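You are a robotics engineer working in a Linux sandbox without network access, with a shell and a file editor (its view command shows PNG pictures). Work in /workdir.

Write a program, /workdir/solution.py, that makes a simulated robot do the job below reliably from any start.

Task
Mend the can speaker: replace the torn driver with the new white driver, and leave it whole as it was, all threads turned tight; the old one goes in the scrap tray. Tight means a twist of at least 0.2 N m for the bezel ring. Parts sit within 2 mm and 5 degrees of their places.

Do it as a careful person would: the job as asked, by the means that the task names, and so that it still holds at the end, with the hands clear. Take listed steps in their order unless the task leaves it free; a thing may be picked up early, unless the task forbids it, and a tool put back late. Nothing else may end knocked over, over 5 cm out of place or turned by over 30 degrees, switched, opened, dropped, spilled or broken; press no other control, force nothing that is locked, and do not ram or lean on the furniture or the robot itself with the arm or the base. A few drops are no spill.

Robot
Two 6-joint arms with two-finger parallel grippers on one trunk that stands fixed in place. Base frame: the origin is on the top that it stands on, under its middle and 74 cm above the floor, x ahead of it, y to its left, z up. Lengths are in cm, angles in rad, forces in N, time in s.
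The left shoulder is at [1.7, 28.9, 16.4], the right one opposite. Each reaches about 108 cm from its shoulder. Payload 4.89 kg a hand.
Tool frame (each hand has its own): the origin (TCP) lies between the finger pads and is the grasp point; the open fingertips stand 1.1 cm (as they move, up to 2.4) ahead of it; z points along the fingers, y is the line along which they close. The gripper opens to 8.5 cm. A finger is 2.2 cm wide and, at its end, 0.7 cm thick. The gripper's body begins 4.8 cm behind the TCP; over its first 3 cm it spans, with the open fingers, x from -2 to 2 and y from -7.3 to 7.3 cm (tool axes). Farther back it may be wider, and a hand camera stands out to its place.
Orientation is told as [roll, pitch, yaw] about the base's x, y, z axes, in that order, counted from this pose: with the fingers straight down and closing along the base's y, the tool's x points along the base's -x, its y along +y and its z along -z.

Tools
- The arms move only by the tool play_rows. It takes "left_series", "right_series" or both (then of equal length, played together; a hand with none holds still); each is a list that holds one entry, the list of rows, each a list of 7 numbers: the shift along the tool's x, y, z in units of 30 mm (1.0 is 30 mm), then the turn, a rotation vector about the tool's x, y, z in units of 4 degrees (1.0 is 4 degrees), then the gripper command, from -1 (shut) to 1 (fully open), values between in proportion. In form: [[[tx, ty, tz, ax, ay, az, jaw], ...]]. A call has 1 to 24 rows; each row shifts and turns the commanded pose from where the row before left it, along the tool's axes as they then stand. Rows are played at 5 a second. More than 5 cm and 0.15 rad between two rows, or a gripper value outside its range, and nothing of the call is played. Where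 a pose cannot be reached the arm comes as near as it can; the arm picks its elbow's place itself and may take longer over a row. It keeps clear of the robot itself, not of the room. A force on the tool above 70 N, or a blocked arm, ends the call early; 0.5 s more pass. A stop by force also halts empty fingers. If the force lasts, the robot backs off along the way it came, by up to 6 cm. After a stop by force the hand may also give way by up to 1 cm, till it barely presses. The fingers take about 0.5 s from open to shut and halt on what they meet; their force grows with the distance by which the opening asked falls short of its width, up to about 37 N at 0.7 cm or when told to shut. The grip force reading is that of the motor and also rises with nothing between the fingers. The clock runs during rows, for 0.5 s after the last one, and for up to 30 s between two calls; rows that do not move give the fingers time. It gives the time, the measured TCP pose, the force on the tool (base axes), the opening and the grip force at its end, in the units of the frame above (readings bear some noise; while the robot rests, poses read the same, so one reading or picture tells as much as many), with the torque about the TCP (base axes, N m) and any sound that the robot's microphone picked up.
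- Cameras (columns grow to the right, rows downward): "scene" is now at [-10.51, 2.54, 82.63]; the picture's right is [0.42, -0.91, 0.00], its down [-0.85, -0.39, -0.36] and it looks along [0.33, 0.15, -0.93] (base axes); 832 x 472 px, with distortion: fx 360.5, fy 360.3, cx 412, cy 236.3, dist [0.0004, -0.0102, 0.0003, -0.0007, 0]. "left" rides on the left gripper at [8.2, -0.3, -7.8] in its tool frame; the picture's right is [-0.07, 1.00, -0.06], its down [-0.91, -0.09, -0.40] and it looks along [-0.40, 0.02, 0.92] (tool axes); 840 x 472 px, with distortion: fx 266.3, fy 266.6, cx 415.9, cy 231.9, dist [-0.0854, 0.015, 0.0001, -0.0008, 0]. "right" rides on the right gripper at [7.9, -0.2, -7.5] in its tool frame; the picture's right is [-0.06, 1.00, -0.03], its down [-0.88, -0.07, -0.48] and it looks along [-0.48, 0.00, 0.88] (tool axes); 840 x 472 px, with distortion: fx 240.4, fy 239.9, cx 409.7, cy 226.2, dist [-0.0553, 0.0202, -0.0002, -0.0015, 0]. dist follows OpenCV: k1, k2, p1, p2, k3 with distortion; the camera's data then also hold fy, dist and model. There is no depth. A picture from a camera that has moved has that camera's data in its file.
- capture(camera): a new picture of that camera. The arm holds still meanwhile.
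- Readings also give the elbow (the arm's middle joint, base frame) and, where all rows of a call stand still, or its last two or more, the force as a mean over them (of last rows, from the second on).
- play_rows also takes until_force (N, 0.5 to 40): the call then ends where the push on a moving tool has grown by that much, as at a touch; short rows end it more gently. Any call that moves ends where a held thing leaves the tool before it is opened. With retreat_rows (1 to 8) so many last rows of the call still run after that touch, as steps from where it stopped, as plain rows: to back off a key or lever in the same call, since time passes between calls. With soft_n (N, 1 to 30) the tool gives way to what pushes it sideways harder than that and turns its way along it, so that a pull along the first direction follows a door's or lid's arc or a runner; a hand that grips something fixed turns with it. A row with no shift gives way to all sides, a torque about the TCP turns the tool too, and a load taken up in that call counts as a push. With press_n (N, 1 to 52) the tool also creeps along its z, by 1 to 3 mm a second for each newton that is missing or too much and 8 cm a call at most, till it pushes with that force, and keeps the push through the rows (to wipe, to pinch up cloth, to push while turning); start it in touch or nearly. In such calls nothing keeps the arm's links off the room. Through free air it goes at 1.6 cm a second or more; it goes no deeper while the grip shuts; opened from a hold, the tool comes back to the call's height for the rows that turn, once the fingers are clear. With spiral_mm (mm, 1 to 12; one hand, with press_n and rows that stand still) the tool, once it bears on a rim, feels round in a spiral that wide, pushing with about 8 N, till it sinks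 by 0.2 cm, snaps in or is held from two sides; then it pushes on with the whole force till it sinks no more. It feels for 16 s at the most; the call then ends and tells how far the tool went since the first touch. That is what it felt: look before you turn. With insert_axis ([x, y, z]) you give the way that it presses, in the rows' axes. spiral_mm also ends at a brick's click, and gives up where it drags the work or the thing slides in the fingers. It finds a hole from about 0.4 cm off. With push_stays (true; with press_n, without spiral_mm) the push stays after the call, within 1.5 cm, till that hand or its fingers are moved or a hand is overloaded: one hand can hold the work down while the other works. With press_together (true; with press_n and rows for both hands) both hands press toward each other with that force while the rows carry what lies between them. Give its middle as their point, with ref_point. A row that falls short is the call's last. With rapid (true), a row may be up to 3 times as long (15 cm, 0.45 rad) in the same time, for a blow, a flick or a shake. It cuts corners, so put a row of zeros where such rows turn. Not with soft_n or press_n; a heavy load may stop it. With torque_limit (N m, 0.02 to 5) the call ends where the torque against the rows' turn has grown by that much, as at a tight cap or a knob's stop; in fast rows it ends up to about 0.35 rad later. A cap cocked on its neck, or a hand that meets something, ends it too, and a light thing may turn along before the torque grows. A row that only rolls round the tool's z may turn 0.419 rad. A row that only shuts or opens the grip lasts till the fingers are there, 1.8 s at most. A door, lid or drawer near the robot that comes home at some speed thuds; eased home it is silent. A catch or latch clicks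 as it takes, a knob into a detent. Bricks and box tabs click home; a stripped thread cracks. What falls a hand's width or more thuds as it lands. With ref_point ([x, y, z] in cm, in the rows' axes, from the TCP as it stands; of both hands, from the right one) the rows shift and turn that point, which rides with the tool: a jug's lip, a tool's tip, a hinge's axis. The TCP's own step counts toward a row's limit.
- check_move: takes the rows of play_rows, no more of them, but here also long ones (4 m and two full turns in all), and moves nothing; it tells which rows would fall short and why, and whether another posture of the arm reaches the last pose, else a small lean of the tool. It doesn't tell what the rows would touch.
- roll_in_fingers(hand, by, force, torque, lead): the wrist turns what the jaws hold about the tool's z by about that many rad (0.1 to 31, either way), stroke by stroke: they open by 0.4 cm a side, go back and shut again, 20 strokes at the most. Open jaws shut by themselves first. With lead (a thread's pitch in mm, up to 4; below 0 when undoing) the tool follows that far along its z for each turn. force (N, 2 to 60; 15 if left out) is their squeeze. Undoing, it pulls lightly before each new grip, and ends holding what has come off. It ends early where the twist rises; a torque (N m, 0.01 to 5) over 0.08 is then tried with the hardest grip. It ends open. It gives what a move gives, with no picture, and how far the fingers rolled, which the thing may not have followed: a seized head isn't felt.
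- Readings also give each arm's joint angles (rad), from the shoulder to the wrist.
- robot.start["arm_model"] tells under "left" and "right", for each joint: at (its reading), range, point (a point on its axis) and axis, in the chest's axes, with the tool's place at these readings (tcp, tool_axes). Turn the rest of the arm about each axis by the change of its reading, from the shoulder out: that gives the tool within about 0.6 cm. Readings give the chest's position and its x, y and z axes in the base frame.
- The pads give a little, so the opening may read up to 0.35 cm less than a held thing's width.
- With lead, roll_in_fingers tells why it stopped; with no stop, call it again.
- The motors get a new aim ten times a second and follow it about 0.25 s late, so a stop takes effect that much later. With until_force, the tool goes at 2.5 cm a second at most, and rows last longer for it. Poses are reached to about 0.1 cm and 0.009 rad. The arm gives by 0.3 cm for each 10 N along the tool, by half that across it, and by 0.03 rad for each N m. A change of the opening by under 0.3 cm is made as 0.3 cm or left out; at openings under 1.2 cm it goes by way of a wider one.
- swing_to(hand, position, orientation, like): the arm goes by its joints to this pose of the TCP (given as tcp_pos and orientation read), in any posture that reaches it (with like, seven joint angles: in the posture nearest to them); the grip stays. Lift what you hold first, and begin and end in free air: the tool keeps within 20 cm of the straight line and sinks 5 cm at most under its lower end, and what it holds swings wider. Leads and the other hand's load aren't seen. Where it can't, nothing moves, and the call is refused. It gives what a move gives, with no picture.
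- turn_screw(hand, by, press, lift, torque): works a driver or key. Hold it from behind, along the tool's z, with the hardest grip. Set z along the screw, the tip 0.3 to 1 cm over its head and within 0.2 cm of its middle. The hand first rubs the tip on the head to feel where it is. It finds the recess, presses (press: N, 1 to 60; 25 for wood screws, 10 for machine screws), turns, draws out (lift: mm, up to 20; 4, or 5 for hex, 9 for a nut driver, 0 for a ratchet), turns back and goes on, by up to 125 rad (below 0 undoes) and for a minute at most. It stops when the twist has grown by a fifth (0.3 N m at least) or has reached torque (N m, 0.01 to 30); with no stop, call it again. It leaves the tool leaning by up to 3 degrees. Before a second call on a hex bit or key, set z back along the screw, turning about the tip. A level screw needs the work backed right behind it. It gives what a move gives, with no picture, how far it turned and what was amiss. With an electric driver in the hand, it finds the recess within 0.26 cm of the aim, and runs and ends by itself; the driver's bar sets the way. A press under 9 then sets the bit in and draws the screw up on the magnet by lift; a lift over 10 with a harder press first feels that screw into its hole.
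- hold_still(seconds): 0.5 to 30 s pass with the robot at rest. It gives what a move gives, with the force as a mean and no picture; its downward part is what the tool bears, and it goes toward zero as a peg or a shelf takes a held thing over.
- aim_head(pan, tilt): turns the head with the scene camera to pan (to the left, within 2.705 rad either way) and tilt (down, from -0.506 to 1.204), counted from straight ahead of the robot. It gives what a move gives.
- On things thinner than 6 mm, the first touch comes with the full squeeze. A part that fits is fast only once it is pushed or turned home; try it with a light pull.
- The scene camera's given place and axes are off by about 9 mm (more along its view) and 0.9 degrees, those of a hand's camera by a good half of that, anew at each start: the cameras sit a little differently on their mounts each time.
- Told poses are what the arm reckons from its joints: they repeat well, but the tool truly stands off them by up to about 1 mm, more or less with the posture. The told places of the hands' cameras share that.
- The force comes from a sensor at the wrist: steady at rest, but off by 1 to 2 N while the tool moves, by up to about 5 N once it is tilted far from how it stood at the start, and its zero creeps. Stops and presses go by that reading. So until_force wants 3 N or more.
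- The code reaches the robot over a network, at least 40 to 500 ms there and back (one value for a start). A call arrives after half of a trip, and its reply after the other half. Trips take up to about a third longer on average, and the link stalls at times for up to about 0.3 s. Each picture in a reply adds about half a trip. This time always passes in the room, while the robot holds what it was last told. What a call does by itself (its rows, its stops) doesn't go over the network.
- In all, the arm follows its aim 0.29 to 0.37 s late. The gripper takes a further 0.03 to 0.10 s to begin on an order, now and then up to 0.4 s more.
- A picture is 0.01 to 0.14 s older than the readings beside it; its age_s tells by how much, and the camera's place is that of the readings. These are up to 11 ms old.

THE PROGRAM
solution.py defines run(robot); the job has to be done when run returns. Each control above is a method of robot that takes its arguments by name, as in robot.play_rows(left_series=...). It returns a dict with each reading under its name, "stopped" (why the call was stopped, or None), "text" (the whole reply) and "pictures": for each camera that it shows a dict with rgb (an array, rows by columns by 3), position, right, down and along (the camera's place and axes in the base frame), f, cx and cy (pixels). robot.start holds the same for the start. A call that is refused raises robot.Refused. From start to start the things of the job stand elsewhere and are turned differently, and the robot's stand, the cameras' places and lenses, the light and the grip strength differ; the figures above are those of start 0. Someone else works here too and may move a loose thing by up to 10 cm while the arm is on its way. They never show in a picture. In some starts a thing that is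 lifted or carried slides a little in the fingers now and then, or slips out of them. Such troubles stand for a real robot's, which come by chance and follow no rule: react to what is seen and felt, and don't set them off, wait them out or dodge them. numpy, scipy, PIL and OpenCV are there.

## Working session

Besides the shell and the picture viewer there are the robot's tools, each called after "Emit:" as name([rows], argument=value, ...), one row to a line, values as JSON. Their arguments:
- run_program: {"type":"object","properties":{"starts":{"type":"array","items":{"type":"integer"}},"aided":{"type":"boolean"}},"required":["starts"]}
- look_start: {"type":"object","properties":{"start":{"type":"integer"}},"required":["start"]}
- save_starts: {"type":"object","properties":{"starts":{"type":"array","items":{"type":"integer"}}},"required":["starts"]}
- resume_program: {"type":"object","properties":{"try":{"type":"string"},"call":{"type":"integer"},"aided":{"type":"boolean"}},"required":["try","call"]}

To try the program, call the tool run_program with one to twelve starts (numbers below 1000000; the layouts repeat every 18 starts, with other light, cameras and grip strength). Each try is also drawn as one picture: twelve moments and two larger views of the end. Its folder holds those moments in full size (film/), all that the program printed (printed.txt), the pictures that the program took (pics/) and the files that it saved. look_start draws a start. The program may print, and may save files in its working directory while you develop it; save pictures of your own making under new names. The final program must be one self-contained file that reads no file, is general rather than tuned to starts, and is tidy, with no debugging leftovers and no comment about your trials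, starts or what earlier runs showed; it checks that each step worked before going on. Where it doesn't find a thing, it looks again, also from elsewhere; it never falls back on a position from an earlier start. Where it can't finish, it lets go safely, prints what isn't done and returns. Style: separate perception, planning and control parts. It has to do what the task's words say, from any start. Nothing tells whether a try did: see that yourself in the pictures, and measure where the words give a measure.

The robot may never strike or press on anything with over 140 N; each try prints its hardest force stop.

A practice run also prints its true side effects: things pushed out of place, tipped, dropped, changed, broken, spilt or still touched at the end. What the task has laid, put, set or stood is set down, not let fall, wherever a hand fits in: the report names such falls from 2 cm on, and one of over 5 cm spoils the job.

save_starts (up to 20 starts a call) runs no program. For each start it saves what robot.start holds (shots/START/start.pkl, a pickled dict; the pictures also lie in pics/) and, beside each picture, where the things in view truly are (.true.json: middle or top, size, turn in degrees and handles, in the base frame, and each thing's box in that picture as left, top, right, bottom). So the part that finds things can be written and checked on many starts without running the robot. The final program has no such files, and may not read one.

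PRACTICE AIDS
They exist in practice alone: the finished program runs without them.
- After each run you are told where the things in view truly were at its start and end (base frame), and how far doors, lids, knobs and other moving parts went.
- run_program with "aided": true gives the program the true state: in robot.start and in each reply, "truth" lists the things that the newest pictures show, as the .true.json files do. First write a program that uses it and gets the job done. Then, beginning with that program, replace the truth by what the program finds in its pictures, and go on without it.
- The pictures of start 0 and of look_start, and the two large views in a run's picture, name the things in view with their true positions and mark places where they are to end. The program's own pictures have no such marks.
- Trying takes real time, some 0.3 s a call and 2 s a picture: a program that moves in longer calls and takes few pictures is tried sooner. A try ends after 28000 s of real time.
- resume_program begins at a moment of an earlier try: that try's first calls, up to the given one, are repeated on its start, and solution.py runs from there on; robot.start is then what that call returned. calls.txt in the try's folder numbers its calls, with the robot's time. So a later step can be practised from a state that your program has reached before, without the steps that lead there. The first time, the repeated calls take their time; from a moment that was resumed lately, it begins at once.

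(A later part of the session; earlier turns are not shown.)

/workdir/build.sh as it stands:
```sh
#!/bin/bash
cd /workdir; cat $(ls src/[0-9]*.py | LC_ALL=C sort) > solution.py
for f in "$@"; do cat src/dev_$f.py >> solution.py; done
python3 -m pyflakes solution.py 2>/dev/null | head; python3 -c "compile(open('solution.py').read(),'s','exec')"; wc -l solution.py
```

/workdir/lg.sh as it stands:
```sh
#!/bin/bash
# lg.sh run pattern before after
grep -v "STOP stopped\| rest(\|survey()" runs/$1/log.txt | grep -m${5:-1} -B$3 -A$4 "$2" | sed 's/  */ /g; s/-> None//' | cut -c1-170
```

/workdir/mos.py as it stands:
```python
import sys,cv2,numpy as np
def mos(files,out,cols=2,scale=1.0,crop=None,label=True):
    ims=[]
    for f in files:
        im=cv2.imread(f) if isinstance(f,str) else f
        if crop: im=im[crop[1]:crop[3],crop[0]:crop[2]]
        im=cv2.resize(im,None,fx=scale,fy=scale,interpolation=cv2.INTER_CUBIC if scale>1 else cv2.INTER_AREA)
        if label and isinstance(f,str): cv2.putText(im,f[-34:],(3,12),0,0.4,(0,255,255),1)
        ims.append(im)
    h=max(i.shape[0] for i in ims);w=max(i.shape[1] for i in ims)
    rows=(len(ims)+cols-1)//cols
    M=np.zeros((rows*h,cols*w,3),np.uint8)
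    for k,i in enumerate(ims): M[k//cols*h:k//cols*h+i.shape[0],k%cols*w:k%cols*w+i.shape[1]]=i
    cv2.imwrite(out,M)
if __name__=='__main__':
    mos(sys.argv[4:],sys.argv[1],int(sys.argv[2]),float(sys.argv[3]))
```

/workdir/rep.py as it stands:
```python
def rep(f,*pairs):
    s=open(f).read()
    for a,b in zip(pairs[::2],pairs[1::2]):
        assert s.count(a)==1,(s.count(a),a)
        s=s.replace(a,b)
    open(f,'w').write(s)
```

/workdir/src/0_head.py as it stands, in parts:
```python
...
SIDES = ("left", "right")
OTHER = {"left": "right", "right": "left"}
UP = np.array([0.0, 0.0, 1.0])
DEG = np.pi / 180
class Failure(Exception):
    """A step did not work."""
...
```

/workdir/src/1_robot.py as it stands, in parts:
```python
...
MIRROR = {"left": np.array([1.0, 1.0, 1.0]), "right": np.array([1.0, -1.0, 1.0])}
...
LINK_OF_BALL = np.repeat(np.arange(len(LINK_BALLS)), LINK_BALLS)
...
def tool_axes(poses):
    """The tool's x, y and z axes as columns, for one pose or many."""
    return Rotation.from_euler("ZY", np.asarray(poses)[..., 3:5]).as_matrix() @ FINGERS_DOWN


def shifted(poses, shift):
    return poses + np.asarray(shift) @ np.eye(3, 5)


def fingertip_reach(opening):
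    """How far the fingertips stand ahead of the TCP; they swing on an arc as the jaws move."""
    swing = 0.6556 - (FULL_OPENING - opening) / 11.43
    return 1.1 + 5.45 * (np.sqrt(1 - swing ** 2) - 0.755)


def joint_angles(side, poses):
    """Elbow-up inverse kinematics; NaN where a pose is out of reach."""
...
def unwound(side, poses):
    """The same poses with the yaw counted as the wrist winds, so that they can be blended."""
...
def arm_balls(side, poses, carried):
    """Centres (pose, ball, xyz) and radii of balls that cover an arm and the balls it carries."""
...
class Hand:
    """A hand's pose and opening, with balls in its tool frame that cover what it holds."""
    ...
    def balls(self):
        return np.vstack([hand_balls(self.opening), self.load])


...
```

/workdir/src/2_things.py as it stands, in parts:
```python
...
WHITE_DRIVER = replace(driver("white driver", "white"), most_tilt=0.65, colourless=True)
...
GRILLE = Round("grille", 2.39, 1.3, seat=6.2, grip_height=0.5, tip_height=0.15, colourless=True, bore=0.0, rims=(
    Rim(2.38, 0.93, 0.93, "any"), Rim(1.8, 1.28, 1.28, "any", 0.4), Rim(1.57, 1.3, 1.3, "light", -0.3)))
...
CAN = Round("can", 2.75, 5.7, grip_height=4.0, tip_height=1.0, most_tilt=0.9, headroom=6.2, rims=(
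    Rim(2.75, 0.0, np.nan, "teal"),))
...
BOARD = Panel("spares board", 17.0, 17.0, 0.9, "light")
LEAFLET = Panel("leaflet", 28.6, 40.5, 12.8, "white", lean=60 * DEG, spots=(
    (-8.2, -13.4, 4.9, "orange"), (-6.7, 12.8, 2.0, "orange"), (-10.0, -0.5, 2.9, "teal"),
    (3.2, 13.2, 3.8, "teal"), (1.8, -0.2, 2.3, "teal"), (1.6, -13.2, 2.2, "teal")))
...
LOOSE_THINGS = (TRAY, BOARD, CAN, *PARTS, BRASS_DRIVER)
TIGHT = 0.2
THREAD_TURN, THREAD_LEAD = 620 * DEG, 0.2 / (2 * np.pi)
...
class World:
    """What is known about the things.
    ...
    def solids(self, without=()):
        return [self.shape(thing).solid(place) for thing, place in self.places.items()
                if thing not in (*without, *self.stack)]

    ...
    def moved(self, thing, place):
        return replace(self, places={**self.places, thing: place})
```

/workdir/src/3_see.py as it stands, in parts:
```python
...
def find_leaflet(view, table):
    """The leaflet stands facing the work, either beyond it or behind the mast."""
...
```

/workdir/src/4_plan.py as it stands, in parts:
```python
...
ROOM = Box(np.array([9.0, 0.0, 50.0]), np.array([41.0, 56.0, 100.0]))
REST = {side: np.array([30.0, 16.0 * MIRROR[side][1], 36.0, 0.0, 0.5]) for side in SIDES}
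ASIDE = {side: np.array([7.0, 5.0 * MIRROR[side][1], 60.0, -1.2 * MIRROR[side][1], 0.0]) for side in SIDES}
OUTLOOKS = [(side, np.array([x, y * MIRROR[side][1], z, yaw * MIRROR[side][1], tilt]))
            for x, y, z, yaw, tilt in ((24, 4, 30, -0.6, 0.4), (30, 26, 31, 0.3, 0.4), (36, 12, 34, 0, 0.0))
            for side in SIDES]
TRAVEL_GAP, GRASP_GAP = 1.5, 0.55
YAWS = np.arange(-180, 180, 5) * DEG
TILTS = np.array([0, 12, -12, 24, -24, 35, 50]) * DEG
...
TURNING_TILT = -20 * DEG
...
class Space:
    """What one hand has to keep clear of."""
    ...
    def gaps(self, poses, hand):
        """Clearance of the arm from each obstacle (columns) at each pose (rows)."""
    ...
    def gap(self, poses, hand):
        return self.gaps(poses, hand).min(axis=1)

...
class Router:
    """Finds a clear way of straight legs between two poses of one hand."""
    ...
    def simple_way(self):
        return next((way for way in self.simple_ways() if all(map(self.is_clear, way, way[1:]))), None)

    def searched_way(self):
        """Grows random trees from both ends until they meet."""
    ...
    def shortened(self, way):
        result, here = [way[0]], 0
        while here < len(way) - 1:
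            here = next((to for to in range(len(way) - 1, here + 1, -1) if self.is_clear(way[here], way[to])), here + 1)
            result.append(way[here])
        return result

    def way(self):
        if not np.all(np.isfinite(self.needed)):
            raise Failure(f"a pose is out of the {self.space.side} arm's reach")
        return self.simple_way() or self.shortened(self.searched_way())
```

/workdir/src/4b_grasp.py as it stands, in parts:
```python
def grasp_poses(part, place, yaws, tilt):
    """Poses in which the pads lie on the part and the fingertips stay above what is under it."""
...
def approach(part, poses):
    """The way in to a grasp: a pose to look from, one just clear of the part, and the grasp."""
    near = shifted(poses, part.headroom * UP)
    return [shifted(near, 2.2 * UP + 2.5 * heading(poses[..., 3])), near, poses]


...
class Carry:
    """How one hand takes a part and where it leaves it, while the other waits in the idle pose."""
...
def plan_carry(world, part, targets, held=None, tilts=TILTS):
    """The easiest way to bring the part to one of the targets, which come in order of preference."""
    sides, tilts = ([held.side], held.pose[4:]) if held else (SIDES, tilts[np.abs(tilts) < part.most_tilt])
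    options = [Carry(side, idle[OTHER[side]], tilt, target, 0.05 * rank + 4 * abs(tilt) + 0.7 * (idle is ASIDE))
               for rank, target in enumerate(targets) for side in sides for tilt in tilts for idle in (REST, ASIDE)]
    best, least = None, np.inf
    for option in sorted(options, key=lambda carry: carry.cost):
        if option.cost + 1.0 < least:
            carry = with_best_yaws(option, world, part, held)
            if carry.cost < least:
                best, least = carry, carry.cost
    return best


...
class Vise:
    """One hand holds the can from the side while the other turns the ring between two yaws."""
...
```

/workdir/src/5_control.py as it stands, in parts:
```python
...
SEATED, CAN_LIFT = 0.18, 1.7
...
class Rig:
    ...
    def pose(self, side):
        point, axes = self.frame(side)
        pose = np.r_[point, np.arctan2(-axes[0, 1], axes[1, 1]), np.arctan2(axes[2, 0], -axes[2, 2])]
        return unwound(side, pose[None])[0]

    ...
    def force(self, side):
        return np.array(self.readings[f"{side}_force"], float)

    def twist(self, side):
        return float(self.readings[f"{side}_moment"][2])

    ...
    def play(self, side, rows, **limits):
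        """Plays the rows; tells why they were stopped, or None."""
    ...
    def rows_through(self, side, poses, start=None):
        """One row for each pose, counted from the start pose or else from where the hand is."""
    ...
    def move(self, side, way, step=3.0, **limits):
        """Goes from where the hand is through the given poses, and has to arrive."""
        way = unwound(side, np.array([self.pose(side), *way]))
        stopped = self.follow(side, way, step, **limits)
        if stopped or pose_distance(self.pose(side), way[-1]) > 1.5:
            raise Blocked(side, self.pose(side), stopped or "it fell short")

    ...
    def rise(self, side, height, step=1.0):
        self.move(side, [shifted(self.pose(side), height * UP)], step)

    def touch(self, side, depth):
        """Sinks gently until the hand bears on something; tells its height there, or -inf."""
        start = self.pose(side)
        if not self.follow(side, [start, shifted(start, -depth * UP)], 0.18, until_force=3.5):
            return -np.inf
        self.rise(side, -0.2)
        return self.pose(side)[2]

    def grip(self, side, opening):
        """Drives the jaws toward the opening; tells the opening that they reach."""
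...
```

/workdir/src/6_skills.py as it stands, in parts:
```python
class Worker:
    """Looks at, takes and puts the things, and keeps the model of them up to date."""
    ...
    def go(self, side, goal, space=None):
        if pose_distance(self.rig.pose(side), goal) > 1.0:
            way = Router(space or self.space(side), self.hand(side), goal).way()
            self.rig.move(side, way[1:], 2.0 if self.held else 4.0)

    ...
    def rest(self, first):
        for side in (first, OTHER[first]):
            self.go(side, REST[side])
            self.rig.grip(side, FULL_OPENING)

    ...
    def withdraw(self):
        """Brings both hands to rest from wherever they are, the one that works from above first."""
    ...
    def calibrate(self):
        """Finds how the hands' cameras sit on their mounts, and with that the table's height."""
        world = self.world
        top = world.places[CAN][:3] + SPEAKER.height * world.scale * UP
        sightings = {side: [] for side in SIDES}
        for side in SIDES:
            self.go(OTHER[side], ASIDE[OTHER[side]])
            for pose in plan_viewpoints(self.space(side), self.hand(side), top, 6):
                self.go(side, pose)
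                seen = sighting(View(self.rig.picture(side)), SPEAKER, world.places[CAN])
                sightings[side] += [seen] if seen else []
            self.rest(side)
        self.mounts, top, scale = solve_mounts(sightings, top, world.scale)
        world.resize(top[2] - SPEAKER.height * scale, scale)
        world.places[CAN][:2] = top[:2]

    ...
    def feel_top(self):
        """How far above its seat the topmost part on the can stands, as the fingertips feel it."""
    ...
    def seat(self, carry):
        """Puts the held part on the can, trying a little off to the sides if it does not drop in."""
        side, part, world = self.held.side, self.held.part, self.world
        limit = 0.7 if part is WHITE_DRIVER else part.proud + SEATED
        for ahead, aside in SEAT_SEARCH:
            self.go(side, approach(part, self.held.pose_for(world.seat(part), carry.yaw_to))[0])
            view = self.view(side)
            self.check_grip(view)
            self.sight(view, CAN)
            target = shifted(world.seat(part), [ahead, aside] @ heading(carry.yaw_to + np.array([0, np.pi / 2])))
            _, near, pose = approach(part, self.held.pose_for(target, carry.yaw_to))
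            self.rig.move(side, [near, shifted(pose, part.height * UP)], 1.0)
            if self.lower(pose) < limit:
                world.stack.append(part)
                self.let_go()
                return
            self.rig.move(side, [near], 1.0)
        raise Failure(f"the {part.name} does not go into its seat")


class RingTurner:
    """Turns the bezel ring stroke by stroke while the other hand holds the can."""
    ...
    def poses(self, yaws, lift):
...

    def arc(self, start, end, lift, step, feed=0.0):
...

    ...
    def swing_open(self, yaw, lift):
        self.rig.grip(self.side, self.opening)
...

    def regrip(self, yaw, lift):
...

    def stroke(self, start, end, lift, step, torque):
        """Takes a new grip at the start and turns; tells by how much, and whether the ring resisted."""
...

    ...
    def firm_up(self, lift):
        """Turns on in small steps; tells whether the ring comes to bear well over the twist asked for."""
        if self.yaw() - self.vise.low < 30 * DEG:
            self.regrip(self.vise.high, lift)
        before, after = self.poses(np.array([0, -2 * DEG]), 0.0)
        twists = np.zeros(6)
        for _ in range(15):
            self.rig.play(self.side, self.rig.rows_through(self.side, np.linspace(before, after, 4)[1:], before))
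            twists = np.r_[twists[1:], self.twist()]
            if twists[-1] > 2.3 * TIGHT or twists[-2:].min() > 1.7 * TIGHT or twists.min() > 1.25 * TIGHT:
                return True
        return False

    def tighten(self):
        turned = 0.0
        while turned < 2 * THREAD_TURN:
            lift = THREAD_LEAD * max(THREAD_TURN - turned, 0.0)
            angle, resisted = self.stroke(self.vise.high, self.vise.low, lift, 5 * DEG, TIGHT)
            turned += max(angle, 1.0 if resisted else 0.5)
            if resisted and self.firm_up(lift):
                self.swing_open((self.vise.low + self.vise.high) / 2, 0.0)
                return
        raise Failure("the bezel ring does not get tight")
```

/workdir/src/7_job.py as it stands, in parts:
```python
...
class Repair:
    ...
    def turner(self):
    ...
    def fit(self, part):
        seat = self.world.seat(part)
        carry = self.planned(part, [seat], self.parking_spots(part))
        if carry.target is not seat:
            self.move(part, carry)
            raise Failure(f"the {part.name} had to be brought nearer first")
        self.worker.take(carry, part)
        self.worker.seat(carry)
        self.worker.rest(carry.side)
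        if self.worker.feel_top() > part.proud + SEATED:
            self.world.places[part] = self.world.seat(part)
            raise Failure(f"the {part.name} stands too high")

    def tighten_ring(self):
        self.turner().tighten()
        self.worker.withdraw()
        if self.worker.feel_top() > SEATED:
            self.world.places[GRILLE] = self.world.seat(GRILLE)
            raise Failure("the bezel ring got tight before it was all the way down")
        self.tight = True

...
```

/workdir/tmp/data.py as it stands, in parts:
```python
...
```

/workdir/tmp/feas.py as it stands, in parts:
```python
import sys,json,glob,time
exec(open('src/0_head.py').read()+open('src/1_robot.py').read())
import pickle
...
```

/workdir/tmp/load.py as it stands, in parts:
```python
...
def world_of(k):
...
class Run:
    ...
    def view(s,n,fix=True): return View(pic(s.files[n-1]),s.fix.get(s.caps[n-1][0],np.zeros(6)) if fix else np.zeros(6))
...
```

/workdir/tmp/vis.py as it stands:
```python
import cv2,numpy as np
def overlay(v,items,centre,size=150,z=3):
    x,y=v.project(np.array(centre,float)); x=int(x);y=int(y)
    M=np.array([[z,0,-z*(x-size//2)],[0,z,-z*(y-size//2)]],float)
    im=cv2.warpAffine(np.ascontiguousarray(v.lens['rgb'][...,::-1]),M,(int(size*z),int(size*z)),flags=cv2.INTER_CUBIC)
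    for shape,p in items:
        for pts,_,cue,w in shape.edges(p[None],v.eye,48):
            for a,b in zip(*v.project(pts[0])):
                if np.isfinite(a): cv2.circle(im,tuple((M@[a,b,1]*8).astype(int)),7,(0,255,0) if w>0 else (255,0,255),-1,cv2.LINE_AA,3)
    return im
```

```bash
cd /workdir && grep -a "Vise(\| mount " runs/025_start102/log.txt | cut -c1-260; cat > src/dev_probe.py <<'EOF'
np.set_printoptions(precision=2, suppress=True, linewidth=200)
def run(robot):
    w = Worker(robot); rig = w.rig; world = w.world
    side = min(SIDES, key=lambda s: rig.pose(s)[4]); rig.asked_opening = {s: 0 for s in SIDES}
    def T(): return {t['name']: t for t in robot.capture(camera=side).get('truth') or []}
    def tr():
        t = T(); return ' '.join('%s %.0f %s' % (n[:4], t[n]['yaw'], t[n]['centre']) for n in ('can speaker', 'bezel ring', 'domed grille') if n in t)
    world.scale = 0.997; world.table = -0.73
    world.places[CAN] = np.r_[T()['can speaker']['centre'][:2], -0.73, 0, 0.997]
    t = RingTurner(w, Vise(OTHER[side], 1.1, -70 * DEG, -110 * DEG, -30 * DEG, 0))
    def step(d):
        before, after = t.poses(np.array([0, d * DEG]), 0.0)
        rig.play(side, rig.rows_through(side, np.linspace(before, after, 4)[1:], before))
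        return rig.twist(side)
    def tight():
        out = []
        while True:
            t.regrip(-30 * DEG, 0)
            for i in range(19):
                out.append(step(-4))
                if out[-1] > 0.7: print(np.array(out), tr()); return
    for drag in ([0.25, 0, 0], [-0.25, 0, 0], [0, 0.25, 0], [0, -0.25, 0]):
        t.regrip(-90 * DEG, 0)
        rig.play(side, t.arc(-90 * DEG, -40 * DEG, 0, 5 * DEG))
        t.swing_open(-70 * DEG, 0); g = rig.pose(side)
        rig.rise(side, 4); rig.grip(side, 0)
        p = np.r_[0, 0, 0, -70 * DEG, TURNING_TILT]; p[:3] = world.places[CAN][:3] + (7.5 + 1.0) * UP - fingertip_reach(0) * tool_axes(p)[:, 2]
        rig.move(side, [p], 1.0); print('touch', rig.touch(side, 2), rig.force(side))
        rig.move(side, [shifted(rig.pose(side), np.array(drag) - 0.1 * UP)], 0.05); print('drag', drag, rig.force(side), tr())
        rig.rise(side, 2); rig.grip(side, t.opening); rig.move(side, [shifted(g, 3.5 * UP), g], 0.6)
        tight()
EOF
./build.sh probe
```

```text
  79.8 #40    mount (array([ 0.02, -0.12, -0.23]), array([-0.09, -0.35,  0.3 ])) (array([-0.2 , -0.45,  0.99]), array([-0.  ,  0.08,  0.18])) [13.87  3.32  6.78] 1.001 {'name': 'bezel ring', 'centre': [13.9, 3.3, 5.5], 'size': [5.5, 5.5, 2.4], 'yaw': -15.0, 't
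 120.2 #67   Vise(right t63 y-70 -110..-30)
 534.0 #287   Vise(right t63 y-70 -110..-30)
1636 solution.py
```

Emit:
resume_program(try="runs/025_start102", call=345, aided=true)

```text
start 102: the program ran to its end; ended at 894 s after 133 calls; force stops 0; side effects: cs body is still touched; cs bezel is still touched; picture: runs/032_start102/film.png
truly, at the start (base frame, cm): can speaker middle [13.9, 3.3, 2.1], turned -15.0 degrees; white driver middle [13.9, 15.5, 1.5], turned 144.0 degrees; domed grille middle [13.9, 3.3, 6.1], turned -15.0 degrees; bezel ring middle [13.9, 3.3, 5.5], turned -15.0 degrees; scrap top [9.4, -17.8, -0.3], turned -97.0 degrees; leaflet middle [33.5, -1.3, 11.6], turned -89.0 degrees
truly, at the end (base frame, cm): can speaker middle [17.0, 3.9, 2.2], turned -16.0 degrees; domed grille middle [17.0, 3.8, 6.2], turned -19.0 degrees; bezel ring middle [17.0, 3.9, 5.6], turned 4.0 degrees; torn driver middle [9.8, -15.6, 0.9], turned -10.0 degrees; scrap top [9.4, -17.8, -0.3], turned -97.0 degrees; leaflet middle [33.5, -1.3, 11.6], turned -89.0 degrees; spares board middle [5.7, 20.5, -0.3], turned -87.0 degrees; scrap tray middle [9.4, -17.8, 0.2], turned -97.0 degrees
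touch 9.37 [-0.8  0.7  4.7]
drag [0.25, 0, 0] [-3.6  1.7  8. ] can  -14 [16.9, 4.0, 2.1] beze 56 [16.9, 4.0, 5.6] dome -17 [17.0, 4.0, 6.1]
[0.   0.01 0.05 0.03 0.02 0.09 0.13 0.16 0.16 0.22 0.33 0.35 0.44 0.79] can  -16 [17.0, 3.9, 2.2] beze 4 [17.0, 3.9, 5.6] dome -19 [17.1, 4.0, 6.2]
touch 9.37 [-1.7  0.8  5.6]
drag [-0.25, 0, 0] [1.2 0.4 5.7] can  -14 [16.9, 4.0, 2.1] beze 56 [16.9, 4.0, 5.6] dome -18 [16.8, 4.0, 6.1]
[0.01 0.   0.01 0.03 0.04 0.08 0.15 0.2  0.12 0.05 0.31 0.4  0.41 0.83] can  -16 [17.0, 3.9, 2.2] beze 4 [17.0, 3.9, 5.6] dome -19 [17.0, 3.9, 6.2]
touch 9.37 [-1.3  1.3  5.1]
drag [0, 0.25, 0] [-1.1 -1.8  6.8] can  -14 [16.9, 4.0, 2.1] beze 55 [16.9, 4.0, 5.6] dome -17 [16.9, 4.1, 6.1]
[0.01 0.03 0.02 0.04 0.03 0.07 0.09 0.19 0.27 0.03 0.4  0.41 0.64 0.91] can  -16 [17.0, 3.9, 2.2] beze 4 [17.0, 3.9, 5.6] dome -19 [17.0, 4.0, 6.2]
touch 9.36 [0.1 2.  6. ]
drag [0, -0.25, 0] [-0.6  1.8  9.1] can  -14 [16.9, 4.0, 2.1] beze 55 [16.9, 4.0, 5.6] dome -18 [16.9, 3.9, 6.1]
[ 0.04  0.06  0.07  0.02  0.04 -0.01  0.13  0.18  0.25  0.36  0.26  0.05  0.68  0.86] can  -16 [17.0, 3.9, 2.2] beze 4 [17.0, 3.9, 5.6] dome -19 [17.0, 3.8, 6.2]
```

```bash
cd /workdir && cat > tmp/t4.py <<'EOF'
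exec(open('/workdir/tmp/load.py').read())
for side in SIDES:
    sp=Space(side,0,[],Hand(REST[OTHER[side]]),[])
    r=Router(sp,Hand(REST[side]),ASIDE[side]); print(r.needed, r.simple_way())
    P=np.linspace(r.start,r.goal,11); print(np.c_[sp.gaps(P,Hand(REST[side])),joint_angles(side,P)])
    break
r=Run('025_start104'); print({k:v for k,v in r.caps[3][3].items() if 'pos' in k or 'orien' in k or 'width' in k})
EOF
python3 tmp/t4.py
```

```text
[1.5 1.5 1.5 1.5 1.5 1.5 1.5 1.5 1.5 1.5] [array([30. , 16. , 36. ,  0. ,  0.5]), array([ 7. ,  5. , 60. , -1.2,  0. ])]
[[ 17.33  15.29  17.57  17.76  21.31   2.84  16.3    6.42   7.87 100.     0.32  -0.14   1.63   1.01   1.42   0.28]
 [ 17.64  15.63  17.96  18.08  22.07   6.28  15.48   6.43   7.63 100.     0.4   -0.17   1.58   0.98   1.45   0.26]
 [ 18.07  16.12  18.45  18.55  23.12   5.26  15.78   6.44   7.42 100.     0.49  -0.19   1.53   0.96   1.47   0.23]
 [ 18.65  16.76  19.06  19.18  24.35   4.26  17.11   6.45   7.24 100.     0.58  -0.2    1.48   0.94   1.5    0.21]
 [ 19.36  17.55  19.79  19.96  21.99   3.36  18.85   6.45   7.07 100.     0.67  -0.21   1.42   0.92   1.52   0.18]
 [ 20.2   18.47  20.62  20.58  18.85   2.64  19.3    6.46   6.94 100.     0.76  -0.21   1.36   0.91   1.53   0.15]
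 [ 21.14  19.5   21.55  18.12  16.18   2.15  20.02   6.45   6.82 100.     0.85  -0.21   1.3    0.89   1.55   0.12]
 [ 22.16  20.62  22.55  15.59  13.91   1.96  20.4    6.45   6.73 100.     0.93  -0.19   1.23   0.88   1.56   0.09]
 [ 23.22  21.77  23.61  13.19  11.86   2.08  21.51   6.44   6.66 100.     1.02  -0.18   1.15   0.87   1.57   0.06]
 [ 24.31  22.94  24.69  10.9    9.66   2.56  22.76   6.43   6.61 100.     1.1   -0.15   1.07   0.87   1.57   0.02]
 [ 25.38  24.09  25.77   8.75   7.41   3.39  24.32   6.42   6.59 100.     1.17  -0.12   0.98   0.86   1.57  -0.03]]
{'left_tcp_pos': [29.98, 15.98, 36.07], 'left_orientation': [0.004, 0.499, 0.0], 'left_gripper_width': 8.51, 'right_tcp_pos': [29.96, -16.07, 35.97], 'right_orientation': [-0.004, 0.499, 0.0], 'right_gripper_width': 8.51, 'chest position': [-0.01, -0.01, 16.41]}
```

```bash
cd /workdir && cat > tmp/t4.py <<'EOF'
exec(open('/workdir/tmp/load.py').read())
r=Run('025_start104'); L=find_leaflet(r.view(1),0); print(L)
def show(w,tag):
  for side in SIDES:
    sp=Space(side,0,w.solids(without=LOOSE_THINGS),Hand(REST[OTHER[side]]),[])
    P=np.linspace(*unwound(side,np.array([REST[side],ASIDE[side]])),11); g=sp.gaps(P,Hand(REST[side]))[:,0]
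    if g.min()<4: print(tag,side,g)
w=World(); w.places[LEAFLET]=L; show(w,104)
for k in range(18): show(world_of(k),k)
print(world_of(14).places[LEAFLET])
EOF
python3 tmp/t4.py
```

```text
[-13.25  -9.6    0.     3.27   0.96]
104 right [ 3.96  2.98  1.98  1.02  0.15 -0.57 -1.04 -1.18 -0.98 -0.48  0.22]
5 left [ 5.71  4.72  3.7   2.69  1.73  0.87  0.2  -0.22 -0.34 -0.15  0.3 ]
13 left [7.17 6.23 5.28 4.34 3.45 2.7  2.13 1.81 1.76 1.98 2.41]
14 right [ 4.46  3.5   2.55  1.65  0.85  0.23 -0.13 -0.19  0.06  0.58  1.28]
[-13.55  -8.85  -0.2    3.27   0.95]
```

```bash
cd /workdir && cat tmp/t2.py; python3 - <<'EOF'
from rep import rep
rep('src/4_plan.py', '''ASIDE = {side: np.array([7.0, 5.0 * MIRROR[side][1], 60.0, -1.2 * MIRROR[side][1], 0.0]) for side in SIDES}
OUTLOOKS = [(side, np.array([x, y * MIRROR[side][1], z, yaw * MIRROR[side][1], tilt]))
            for x, y, z, yaw, tilt in ((24, 4, 30, -0.6, 0.4), (30, 26, 31, 0.3, 0.4), (36, 12, 34, 0, 0.0))
            for side in SIDES]
''', '''LEFT_ASIDES = ((7, 5, 60, -1.2, 0), (16, 19, 64, -0.6, 0))
LEFT_OUTLOOKS = ((24, 4, 30, -0.6, 0.4), (30, 26, 31, 0.3, 0.4), (36, 12, 34, 0, 0))
OUTLOOKS = [(side, mirrored(side, pose)) for pose in LEFT_OUTLOOKS for side in SIDES]
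''', '''REST = {side: np.array([30.0, 16.0 * MIRROR[side][1], 36.0, 0.0, 0.5]) for side in SIDES}''',
'''REST = {side: mirrored(side, (30, 16, 36, 0, 0.5)) for side in SIDES}''',
'''        return self.simple_way() or self.shortened(self.searched_way())
''', '''        return self.simple_way() or self.shortened(self.searched_way())


def plan_aside(world, side):
    """Where a hand can wait to leave more room to the other than it does at rest."""
    space = Space(side, world.table, world.solids(), Hand(REST[OTHER[side]]), [])
    for pose in (mirrored(side, pose) for pose in LEFT_ASIDES):
        if space.gap(np.linspace(REST[side], pose, 12), Hand(pose)).min() > 1.0:
            return pose
    return REST[side]
''')
rep('src/1_robot.py', '''def fingertip_reach''', '''def mirrored(side, left_pose):
    sign = MIRROR[side][1]
    return np.multiply(left_pose, [1, sign, 1, sign, 1])


def fingertip_reach''')
rep('src/4b_grasp.py', '''    options = [Carry(side, idle[OTHER[side]], tilt, target, 0.05 * rank + 4 * abs(tilt) + 0.7 * (idle is ASIDE))
               for rank, target in enumerate(targets) for side in sides for tilt in tilts for idle in (REST, ASIDE)]
''', '''    aside = {side: plan_aside(world, side) for side in SIDES}
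    options = [Carry(side, idle[OTHER[side]], tilt, target, 0.05 * rank + 4 * abs(tilt) + 0.7 * (idle is aside))
               for rank, target in enumerate(targets) for side in sides for tilt in tilts for idle in (REST, aside)]
''')
rep('src/6_skills.py', 'self.go(OTHER[side], ASIDE[OTHER[side]])', 'self.go(OTHER[side], plan_aside(world, OTHER[side]))')
EOF
cat > tmp/t4.py <<'EOF'
exec(open('/workdir/tmp/load.py').read())
r=Run('025_start104'); L=find_leaflet(r.view(1),0)
w=World(); w.places[LEAFLET]=L; side='right'
sp=Space(side,0,w.solids(without=LOOSE_THINGS),Hand(REST[OTHER[side]]),[])
for p in ((16, 19, 64, -0.6, 0),(18,18,62,-.6,0),(20,16,62,-.6,0),(20,20,62,-.5,0),(22,18,66,-.5,0.3)):
    P=np.linspace(REST[side],mirrored(side,p),12); print(p,sp.gaps(P,Hand(REST[side])).min(axis=0),joint_angles(side,P[-1:]))
EOF
python3 tmp/t4.py
```

```text
exec(open('tmp/load.py').read())
def sc(c): return 'None' if c is None else '%s%s t%d %d>%d c%.1f'%(c.side[0],'*' if c.idle[2]>50 else '',round(c.tilt/DEG),round(c.yaw_from/DEG),round(c.yaw_to/DEG),c.cost)
def sv(v): return 'None' if v is None else '%s t%d y%d [%d] c%.1f'%(v.holder[0],round(v.tilt/DEG),round(v.yaw/DEG),round((v.high-v.low)/DEG),v.cost)
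for k in range(18):
    w=world_of(k); t=time.time(); w.places.pop(BRASS_DRIVER,None)
    c=plan_work_spot(w); s='move '+sc(c)
    if c: s+=str(c.target[:2]); w=w.moved(CAN,c.target)
    v=plan_vise(w)
    print(k,world_of(k).places[CAN][:2],s,'vise',sv(v),'| torn',sc(plan_carry(replace(w,stack=[TORN_DRIVER]),TORN_DRIVER,tray_spots(w))),'| white',sc(plan_carry(replace(w,stack=[]),WHITE_DRIVER,[w.seat(WHITE_DRIVER)])),'%.1f'%(time.time()-t))
    w0=world_of(k); n=[]
    for side in SIDES:
        sp=Space(side,w0.table,w0.solids(),Hand(ASIDE[OTHER[side]]),[]); n.append(len(plan_viewpoints(sp,Hand(REST[side]),w0.places[CAN][:3]+7.7*UP,12)))
    print('      views',n,'feel',*[sc(plan_carry(replace(w,stack=MENDED[:i+1]),p,[w.seat(p)],tilts=np.zeros(1))) for i,p in enumerate(MENDED) if i!=1])
(16, 19, 64, -0.6, 0) [  1.01  17.33  15.29  17.57  17.76  19.04   1.86  16.3    6.42   5.12 100.  ] [[ 0.6  -0.3   0.95  0.65  1.57 -0.  ]]
(18, 18, 62, -0.6, 0) [  1.17  17.33  15.29  17.57  17.76  19.35   1.85  16.3    6.42   5.52 100.  ] [[ 0.58 -0.31  1.03  0.73  1.57 -0.02]]
(20, 16, 62, -0.6, 0) [  0.82  17.33  15.29  17.57  17.76  19.51   2.84  16.3    6.42   5.82 100.  ] [[ 0.61 -0.25  1.    0.75  1.57  0.01]]
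(20, 20, 62, -0.5, 0) [  2.59  17.33  15.29  17.57  17.76  20.76   2.84  16.3    6.42   5.35 100.  ] [[ 0.46 -0.32  1.04  0.72  1.57 -0.04]]
(22, 18, 66, -0.5, 0.3) [  1.4   17.33  15.29  17.57  17.76  21.19   2.84  16.3    6.4    2.42 100.  ] [[ 0.5   0.06  0.5   0.26  1.57 -0.  ]]
```

```bash
cd /workdir && python3 - <<'EOF'
from rep import rep
rep('src/4_plan.py', '(16, 19, 64, -0.6, 0)', '(20, 20, 62, -0.5, 0)')
rep('src/6_skills.py', '''        """Turns on in small steps; tells whether the ring comes to bear well over the twist asked for."""
        if self.yaw() - self.vise.low < 30 * DEG:
            self.regrip(self.vise.high, lift)
        before, after = self.poses(np.array([0, -2 * DEG]), 0.0)
        twists = np.zeros(6)
        for _ in range(15):
            self.rig.play(self.side, self.rig.rows_through(self.side, np.linspace(before, after, 4)[1:], before))
            twists = np.r_[twists[1:], self.twist()]
            if twists[-1] > 2.3 * TIGHT or twists[-2:].min() > 1.7 * TIGHT or twists.min() > 1.25 * TIGHT:
                return True
        return False
''', '''        """Turns on in small steps; tells whether the ring comes to bear well over the twist asked for."""
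        if self.yaw() - self.vise.low < 36 * DEG:
            self.regrip(self.vise.high, lift)
        before, after = self.poses(np.array([0, -2 * DEG]), 0.0)
        firm_steps = 0
        for _ in range(18):
            self.rig.play(self.side, self.rig.rows_through(self.side, np.linspace(before, after, 4)[1:], before))
            firm_steps += self.twist() > 1.5 * TIGHT
            if self.twist() > 2.75 * TIGHT or firm_steps == 7:
                return True
        return False
''', '''    def tighten(self):
        turned = 0.0
        while turned < 2 * THREAD_TURN:
            lift = THREAD_LEAD * max(THREAD_TURN - turned, 0.0)
            angle, resisted = self.stroke(self.vise.high, self.vise.low, lift, 5 * DEG, TIGHT)
            turned += max(angle, 1.0 if resisted else 0.5)
            if resisted and self.firm_up(lift):
                self.swing_open((self.vise.low + self.vise.high) / 2, 0.0)
                return
        raise Failure("the bezel ring does not get tight")
''', '''    def tighten(self):
        """Tells whether the ring got tight."""
        turned, tight = 0.0, False
        while turned < 2 * THREAD_TURN and not tight:
            lift = THREAD_LEAD * max(THREAD_TURN - turned, 0.0)
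            angle, resisted = self.stroke(self.vise.high, self.vise.low, lift, 5 * DEG, TIGHT)
            turned += max(angle, 1.0 if resisted else 0.5)
            tight = resisted and self.firm_up(lift)
        self.swing_open((self.vise.low + self.vise.high) / 2, 0.0)
        return tight
''', '''        limit = 0.7 if part is WHITE_DRIVER else part.proud + SEATED
''', '''        limit = SEATED if part is GRILLE else 0.7
''')
rep('src/7_job.py', '''        self.turner().tighten()
        self.worker.withdraw()
        if self.worker.feel_top() > SEATED:
            self.world.places[GRILLE] = self.world.seat(GRILLE)
            raise Failure("the bezel ring got tight before it was all the way down")
''', '''        tight = self.turner().tighten()
        self.worker.withdraw()
        if not tight or self.worker.feel_top() > SEATED:
            self.world.places[GRILLE] = self.world.seat(GRILLE)
            raise Failure("the bezel ring did not screw down on the grille")
''', 'part.proud + SEATED:', '1.4 * part.proud + SEATED:')
EOF
sed -i 's/for k in range(18):/for k in (map(int,sys.argv[1:]) if sys.argv[1:] else range(18)):/; s/Hand(ASIDE\[OTHER\[side\]\])/Hand(plan_aside(w0,OTHER[side]))/' tmp/t2.py; python3 tmp/t2.py 5 14; ./lg.sh 025_start102 "left the tool" 12 40; grep -a -B6 -A30 "left the tool" runs/025_start102/log.txt | sed 's/  */ /g; s/-> None//' | cut -c1-150 | head -50
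```

```text
5 [13.1  2.5] move r t0 -15>-25 c1.0[17.  2.] vise l t63 y30 [90] c1.8 | torn r* t12 10>10 c2.9 | white r t0 70>70 c1.0 44.0
      views [12, 12] feel r t0 70>70 c1.0 r t0 0>0 c0.8
14 [10.4  1.4] move l t12 15>15 c2.2[17.  2.] vise r t63 y-65 [90] c1.8 | torn r* t12 125>125 c3.1 | white None 54.0
      views [12, 5] feel None l t0 0>0 c0.8
 299.7 #151 put_aside(grille)
 299.7 #151 planned(grille [] [[ 9. 8. -0.73 0. 1. ] [21. 20. -0.73 0. 1. ] [ 5. 16. 0.17 0. 1. ]]) -> Carry(right t0 -5>-5 [21. 20. -0.73]) 
 299.7 #151 move(grille Carry(right t0 -5>-5 [21. 20. -0.73]))
 299.7 #151 take(Carry(right t0 -5>-5 [21. 20. -0.73]) grille)
 299.7 #151 go(left [30. 16. 36. 0. 0.5])  
 299.7 #151 reach_for(right grille -0.09 0.00)
 305.6 #153 go(right [19.44 3.65 13.35 -0.09 0. ])  
 305.6 #154 sight(grille)
 305.6 #154 look can pic 31 moved [-0.04 0.11 0. ] err [ 0. -0.02 -0.03] score 0.79
 315.5 #160 shut_on(right grille)  w 4.73 [16.85 3.96 7.76 -0.09 -0.01] [-0.1 -0.2 0.9]
 317.2 #161 set_down(Carry(right t0 -5>-5 [21. 20. -0.73]))
 317.2 #161 go(left [30. 16. 36. 0. 0.5])  
 321.2 #162 FAIL go(right [20.95 19.98 4.95 -0.09 -0.01]) the right hand was held up (stopped in row 15 (right hand): the held thing left the tool; the commanded pose is 
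 321.2 #162 recover()
 321.2 #162 note_loss()
 321.2 #162 -> True 
 321.2 #162 withdraw()
 321.2 #162 back_off(right)
 322.7 #163 SHORT right row 3 (row 3: the arm would meet the other arm; short by 0.4 cm and 0.0 rad)
 327.1 #164 go(right [ 30. -16. 36. 0. 0.5])  
 328.8 #165 back_off(left)
 328.8 #165 go(left [30. 16. 36. 0. 0.5])  
 328.8 #166 truth domed grille [20.8, 21.0, -0.1] yaw -17.0 tilt 0
 328.8 #167 found grille pic 32 [20.8 20.8 -0.73 0. 1. ] err [-0. -0.2 -0.03]
 328.8 #167 note_places([. .] [scrap tray spares board can]) -> [] 
 328.8 #167 put_aside(torn driver)
 328.8 #167 planned(torn driver [[ 9.45 -17.77 -0.33 0. 1. ] [ 9.31 -18.97 -0.33 0. 1. ] [ 9.59 -16.58 -0.33 0. 1. ]] [[ 9. 8. -0.73 0. 1. ] [21. 12. -0.73 0. 1. ] [ 5. 1
 328.8 #167 move(torn driver Carry(left t0 5>5 [ 9.73 -15.39 -0.33]))
 328.8 #167 take(Carry(left t0 5>5 [ 9.73 -15.39 -0.33]) torn driver)
 328.8 #167 go(right [ 30. -16. 36. 0. 0.5])  
 328.8 #167 reach_for(left torn driver 0.09 0.00)
 335.6 #169 go(left [19.39 4.2 12.92 0.09 0. ])  
 335.6 #170 sight(torn driver)
 335.6 #170 look can pic 34 moved [ 0.02 -0.02 0. ] err [ 0.02 -0.04 -0.03] score 0.91
 345.3 #176 shut_on(left torn driver)  w 4.35 [16.92 3.83 7.33 0.09 -0.01] [-0.2 -0.1 -0.3]
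 347.1 #177 set_down(Carry(left t0 5>5 [ 9.73 -15.39 -0.33]))
 347.1 #177 go(right [ 30. -16. 36. 0. 0.5])  
 351.2 #178 go(left [ 9.74 -15.52 7.23 0.09 -0.01])  
 361.6 #184 touch(left 4.76) -> 3.79 F[0.2 1.3 5.5] M[0.05 0.07 0. ]
 361.6 #184 lower([ 9.74 -15.52 3.83 0.09 -0.01]) -> -0.04 
 361.6 #184 let_go()
 368.8 #188 go(left [30. 16. 36. 0. 0.5])  
 370.1 #189 go(right [ 30. -16. 36. 0. 0.5])  
 370.1 #190 truth torn driver [9.8, -15.6, 0.9] yaw -10.0 tilt 0
 370.1 #191 note_places([. .] [scrap tray spares board can]) -> [] 
 370.1 #191 fit(white driver)
 370.1 #191 planned(white driver [[16.92 3.96 3.17 0. 1. ]] [[19. 12. -0.73 0. 1. ] [ 9. 8. -0.73 0. 1. ] [21. 12. -0.73 0. 1. ]]) -> Carry(right t0 0>0 [16.92 3.96 3.17]
 370.1 #191 take(Carry(right t0 0>0 [16.92 3.96 3.17]) white driver)
 370.1 #191 go(left [30. 16. 36. 0. 0.5])  
 370.1 #191 reach_for(right white driver 0.00 0.00)
 375.7 #193 go(right [16.2 15.6 9.91 0. 0. ])  
 375.7 #194 sight(white driver)
 375.7 #194 look white driver pic 37 moved [ 0.18 -0.15 0. ] err [-0.02 -0.05 -0.03] score 0.98
 305.6 #153 go(right [19.44 3.65 13.35 -0.09 0. ])  
 305.6 #154 sight(grille)
 305.6 #154 look can pic 31 moved [-0.04 0.11 0. ] err [ 0. -0.02 -0.03] score 0.79
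 315.5 #160 shut_on(right grille)  w 4.73 [16.85 3.96 7.76 -0.09 -0.01] [-0.1 -0.2 0.9]
 317.2 #161 set_down(Carry(right t0 -5>-5 [21. 20. -0.73]))
 317.2 #161 go(left [30. 16. 36. 0. 0.5])  
 321.2 #162 STOP stopped in row 15 (right hand): the held thing left the tool; the commanded pose is now the measured one
 321.2 #162 FAIL go(right [20.95 19.98 4.95 -0.09 -0.01]) the right hand was held up (stopped in row 15 (right hand): the held thing left the tool; th
 321.2 #162 recover()
 321.2 #162 note_loss()
 321.2 #162 -> True 
 321.2 #162 withdraw()
 321.2 #162 back_off(right)
 322.7 #163 SHORT right row 3 (row 3: the arm would meet the other arm; short by 0.4 cm and 0.0 rad)
 327.1 #164 go(right [ 30. -16. 36. 0. 0.5])  
 328.8 #165 back_off(left)
 328.8 #165 go(left [30. 16. 36. 0. 0.5])  
 328.8 #165 survey()
 328.8 #166 truth domed grille [20.8, 21.0, -0.1] yaw -17.0 tilt 0
 328.8 #167 found grille pic 32 [20.8 20.8 -0.73 0. 1. ] err [-0. -0.2 -0.03]
 328.8 #167 note_places([. .] [scrap tray spares board can]) -> [] 
 328.8 #167 put_aside(torn driver)
 328.8 #167 planned(torn driver [[ 9.45 -17.77 -0.33 0. 1. ] [ 9.31 -18.97 -0.33 0. 1. ] [ 9.59 -16.58 -0.33 0. 1. ]] [[ 9. 8. -0.73 0. 1. ] [21. 12. 
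 328.8 #167 move(torn driver Carry(left t0 5>5 [ 9.73 -15.39 -0.33]))
 328.8 #167 take(Carry(left t0 5>5 [ 9.73 -15.39 -0.33]) torn driver)
 328.8 #167 go(right [ 30. -16. 36. 0. 0.5])  
 328.8 #167 reach_for(left torn driver 0.09 0.00)
 335.6 #169 go(left [19.39 4.2 12.92 0.09 0. ])  
 335.6 #170 sight(torn driver)
 335.6 #170 look can pic 34 moved [ 0.02 -0.02 0. ] err [ 0.02 -0.04 -0.03] score 0.91
 345.3 #176 shut_on(left torn driver)  w 4.35 [16.92 3.83 7.33 0.09 -0.01] [-0.2 -0.1 -0.3]
 347.1 #177 set_down(Carry(left t0 5>5 [ 9.73 -15.39 -0.33]))
 347.1 #177 go(right [ 30. -16. 36. 0. 0.5])  
 351.2 #178 go(left [ 9.74 -15.52 7.23 0.09 -0.01])  
 360.5 #183 STOP stopped in row 7 (left hand): the force on the tool changed by as much as was asked; the commanded pose now li
 361.6 #184 touch(left 4.76) -> 3.79 F[0.2 1.3 5.5] M[0.05 0.07 0. ]
 361.6 #184 lower([ 9.74 -15.52 3.83 0.09 -0.01]) -> -0.04 
 361.6 #184 let_go()
```

```bash
cd /workdir && cat > tmp/t4.py <<'EOF'
exec(open('/workdir/tmp/load.py').read())
def near(side,p,q):
    a,ra=arm_balls(side,np.array([p]),Hand(p).balls()); b,rb=arm_balls(OTHER[side],np.array([q]),Hand(q).balls())
    D=np.linalg.norm(a[0][:,None]-b[0][None],axis=-1)-ra[:,None]-rb[None]; i,j=np.unravel_index(D.argmin(),D.shape)
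    l=lambda i:LINK_OF_BALL[i] if i<len(LINK_OF_BALL) else 'hand'
    return round(D.min(),2),l(i),l(j)
for z in (5,8,9,9.5,11): print(z,near('right',[20.95,19.98,z,-.09,0],REST['left']))
w=world_of(14); w=w.moved(CAN,np.array([17,2,w.table,0,w.scale])); w=replace(w,stack=[]); p=w.places[WHITE_DRIVER]; print(p)
for side in SIDES:
  for idle in (REST['left'],*LEFT_ASIDES,(34,30,60,0,0),(38,10,64,0,0),(40,20,45,0,0),(25,8,68,-.6,0)):
    out=[]
    for tilt in TILTS[:6]:
        sp=Space(side,w.table-.6,w.solids(without=(BOARD,WHITE_DRIVER)),Hand(mirrored(OTHER[side],idle)),[])
        G=np.min([sp.gaps(P,Hand(p,5.9)) for P in approach(WHITE_DRIVER,grasp_poses(WHITE_DRIVER,p,YAWS,tilt))],axis=0)
        i=G.min(axis=1).argmax(); out.append('%d:%.1f(c%d)'%(YAWS[i]/DEG,G[i].min(),G[i].argmin()))
    print(side,idle,*out)
    if side=='right': break
print([t.name for t in w.places])
EOF
python3 tmp/t4.py
```

```text
5 (np.float64(3.04), np.int64(5), 'hand')
8 (np.float64(1.04), np.int64(5), 'hand')
9 (np.float64(0.55), np.int64(5), 'hand')
9.5 (np.float64(0.35), np.int64(5), 'hand')
11 (np.float64(-0.02), np.int64(5), 'hand')
[  4.7  -25.7    0.7    0.     1.11]
left [30.  16.  36.   0.   0.5] -14:-7.3(c9) -14:-6.0(c9) -110:-7.1(c9) 90:-5.1(c9) -150:-6.3(c9) 125:-4.8(c9)
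left (7, 5, 60, -1.2, 0) 155:0.9(c9) 140:1.5(c9) -119:1.8(c9) 35:2.7(c9) -115:2.3(c9) 50:3.5(c10)
left (20, 20, 62, -0.5, 0) -10:-5.7(c9) -20:-4.9(c9) -180:-5.7(c9) 90:-3.8(c9) -150:-3.7(c9) 85:-3.5(c9)
left (34, 30, 60, 0, 0) -180:-10.8(c9) 90:-7.2(c9) -100:-9.2(c9) 55:-6.8(c9) 5:-7.5(c9) 14:-7.1(c9)
left (38, 10, 64, 0, 0) -20:-9.1(c9) -20:-4.9(c9) -119:-6.6(c9) 90:-4.0(c9) -105:-4.8(c9) 85:-3.7(c9)
left (40, 20, 45, 0, 0) 20:-8.5(c9) -5:-6.7(c9) 175:-7.7(c9) 115:-5.5(c9) -90:-6.7(c9) 150:-5.5(c9)
left (25, 8, 68, -0.6, 0) -20:-5.2(c9) -20:-2.5(c9) -110:-3.0(c9) 90:-1.3(c9) -150:-1.6(c9) 75:-0.4(c9)
right [30.  16.  36.   0.   0.5] -180:-inf(c0) 10:-9.5(c8) -170:-11.6(c8) 35:-6.7(c11) -170:-7.6(c11) 65:-1.7(c8)
['leaflet', 'scrap tray', 'spares board', 'can', 'white driver']
```

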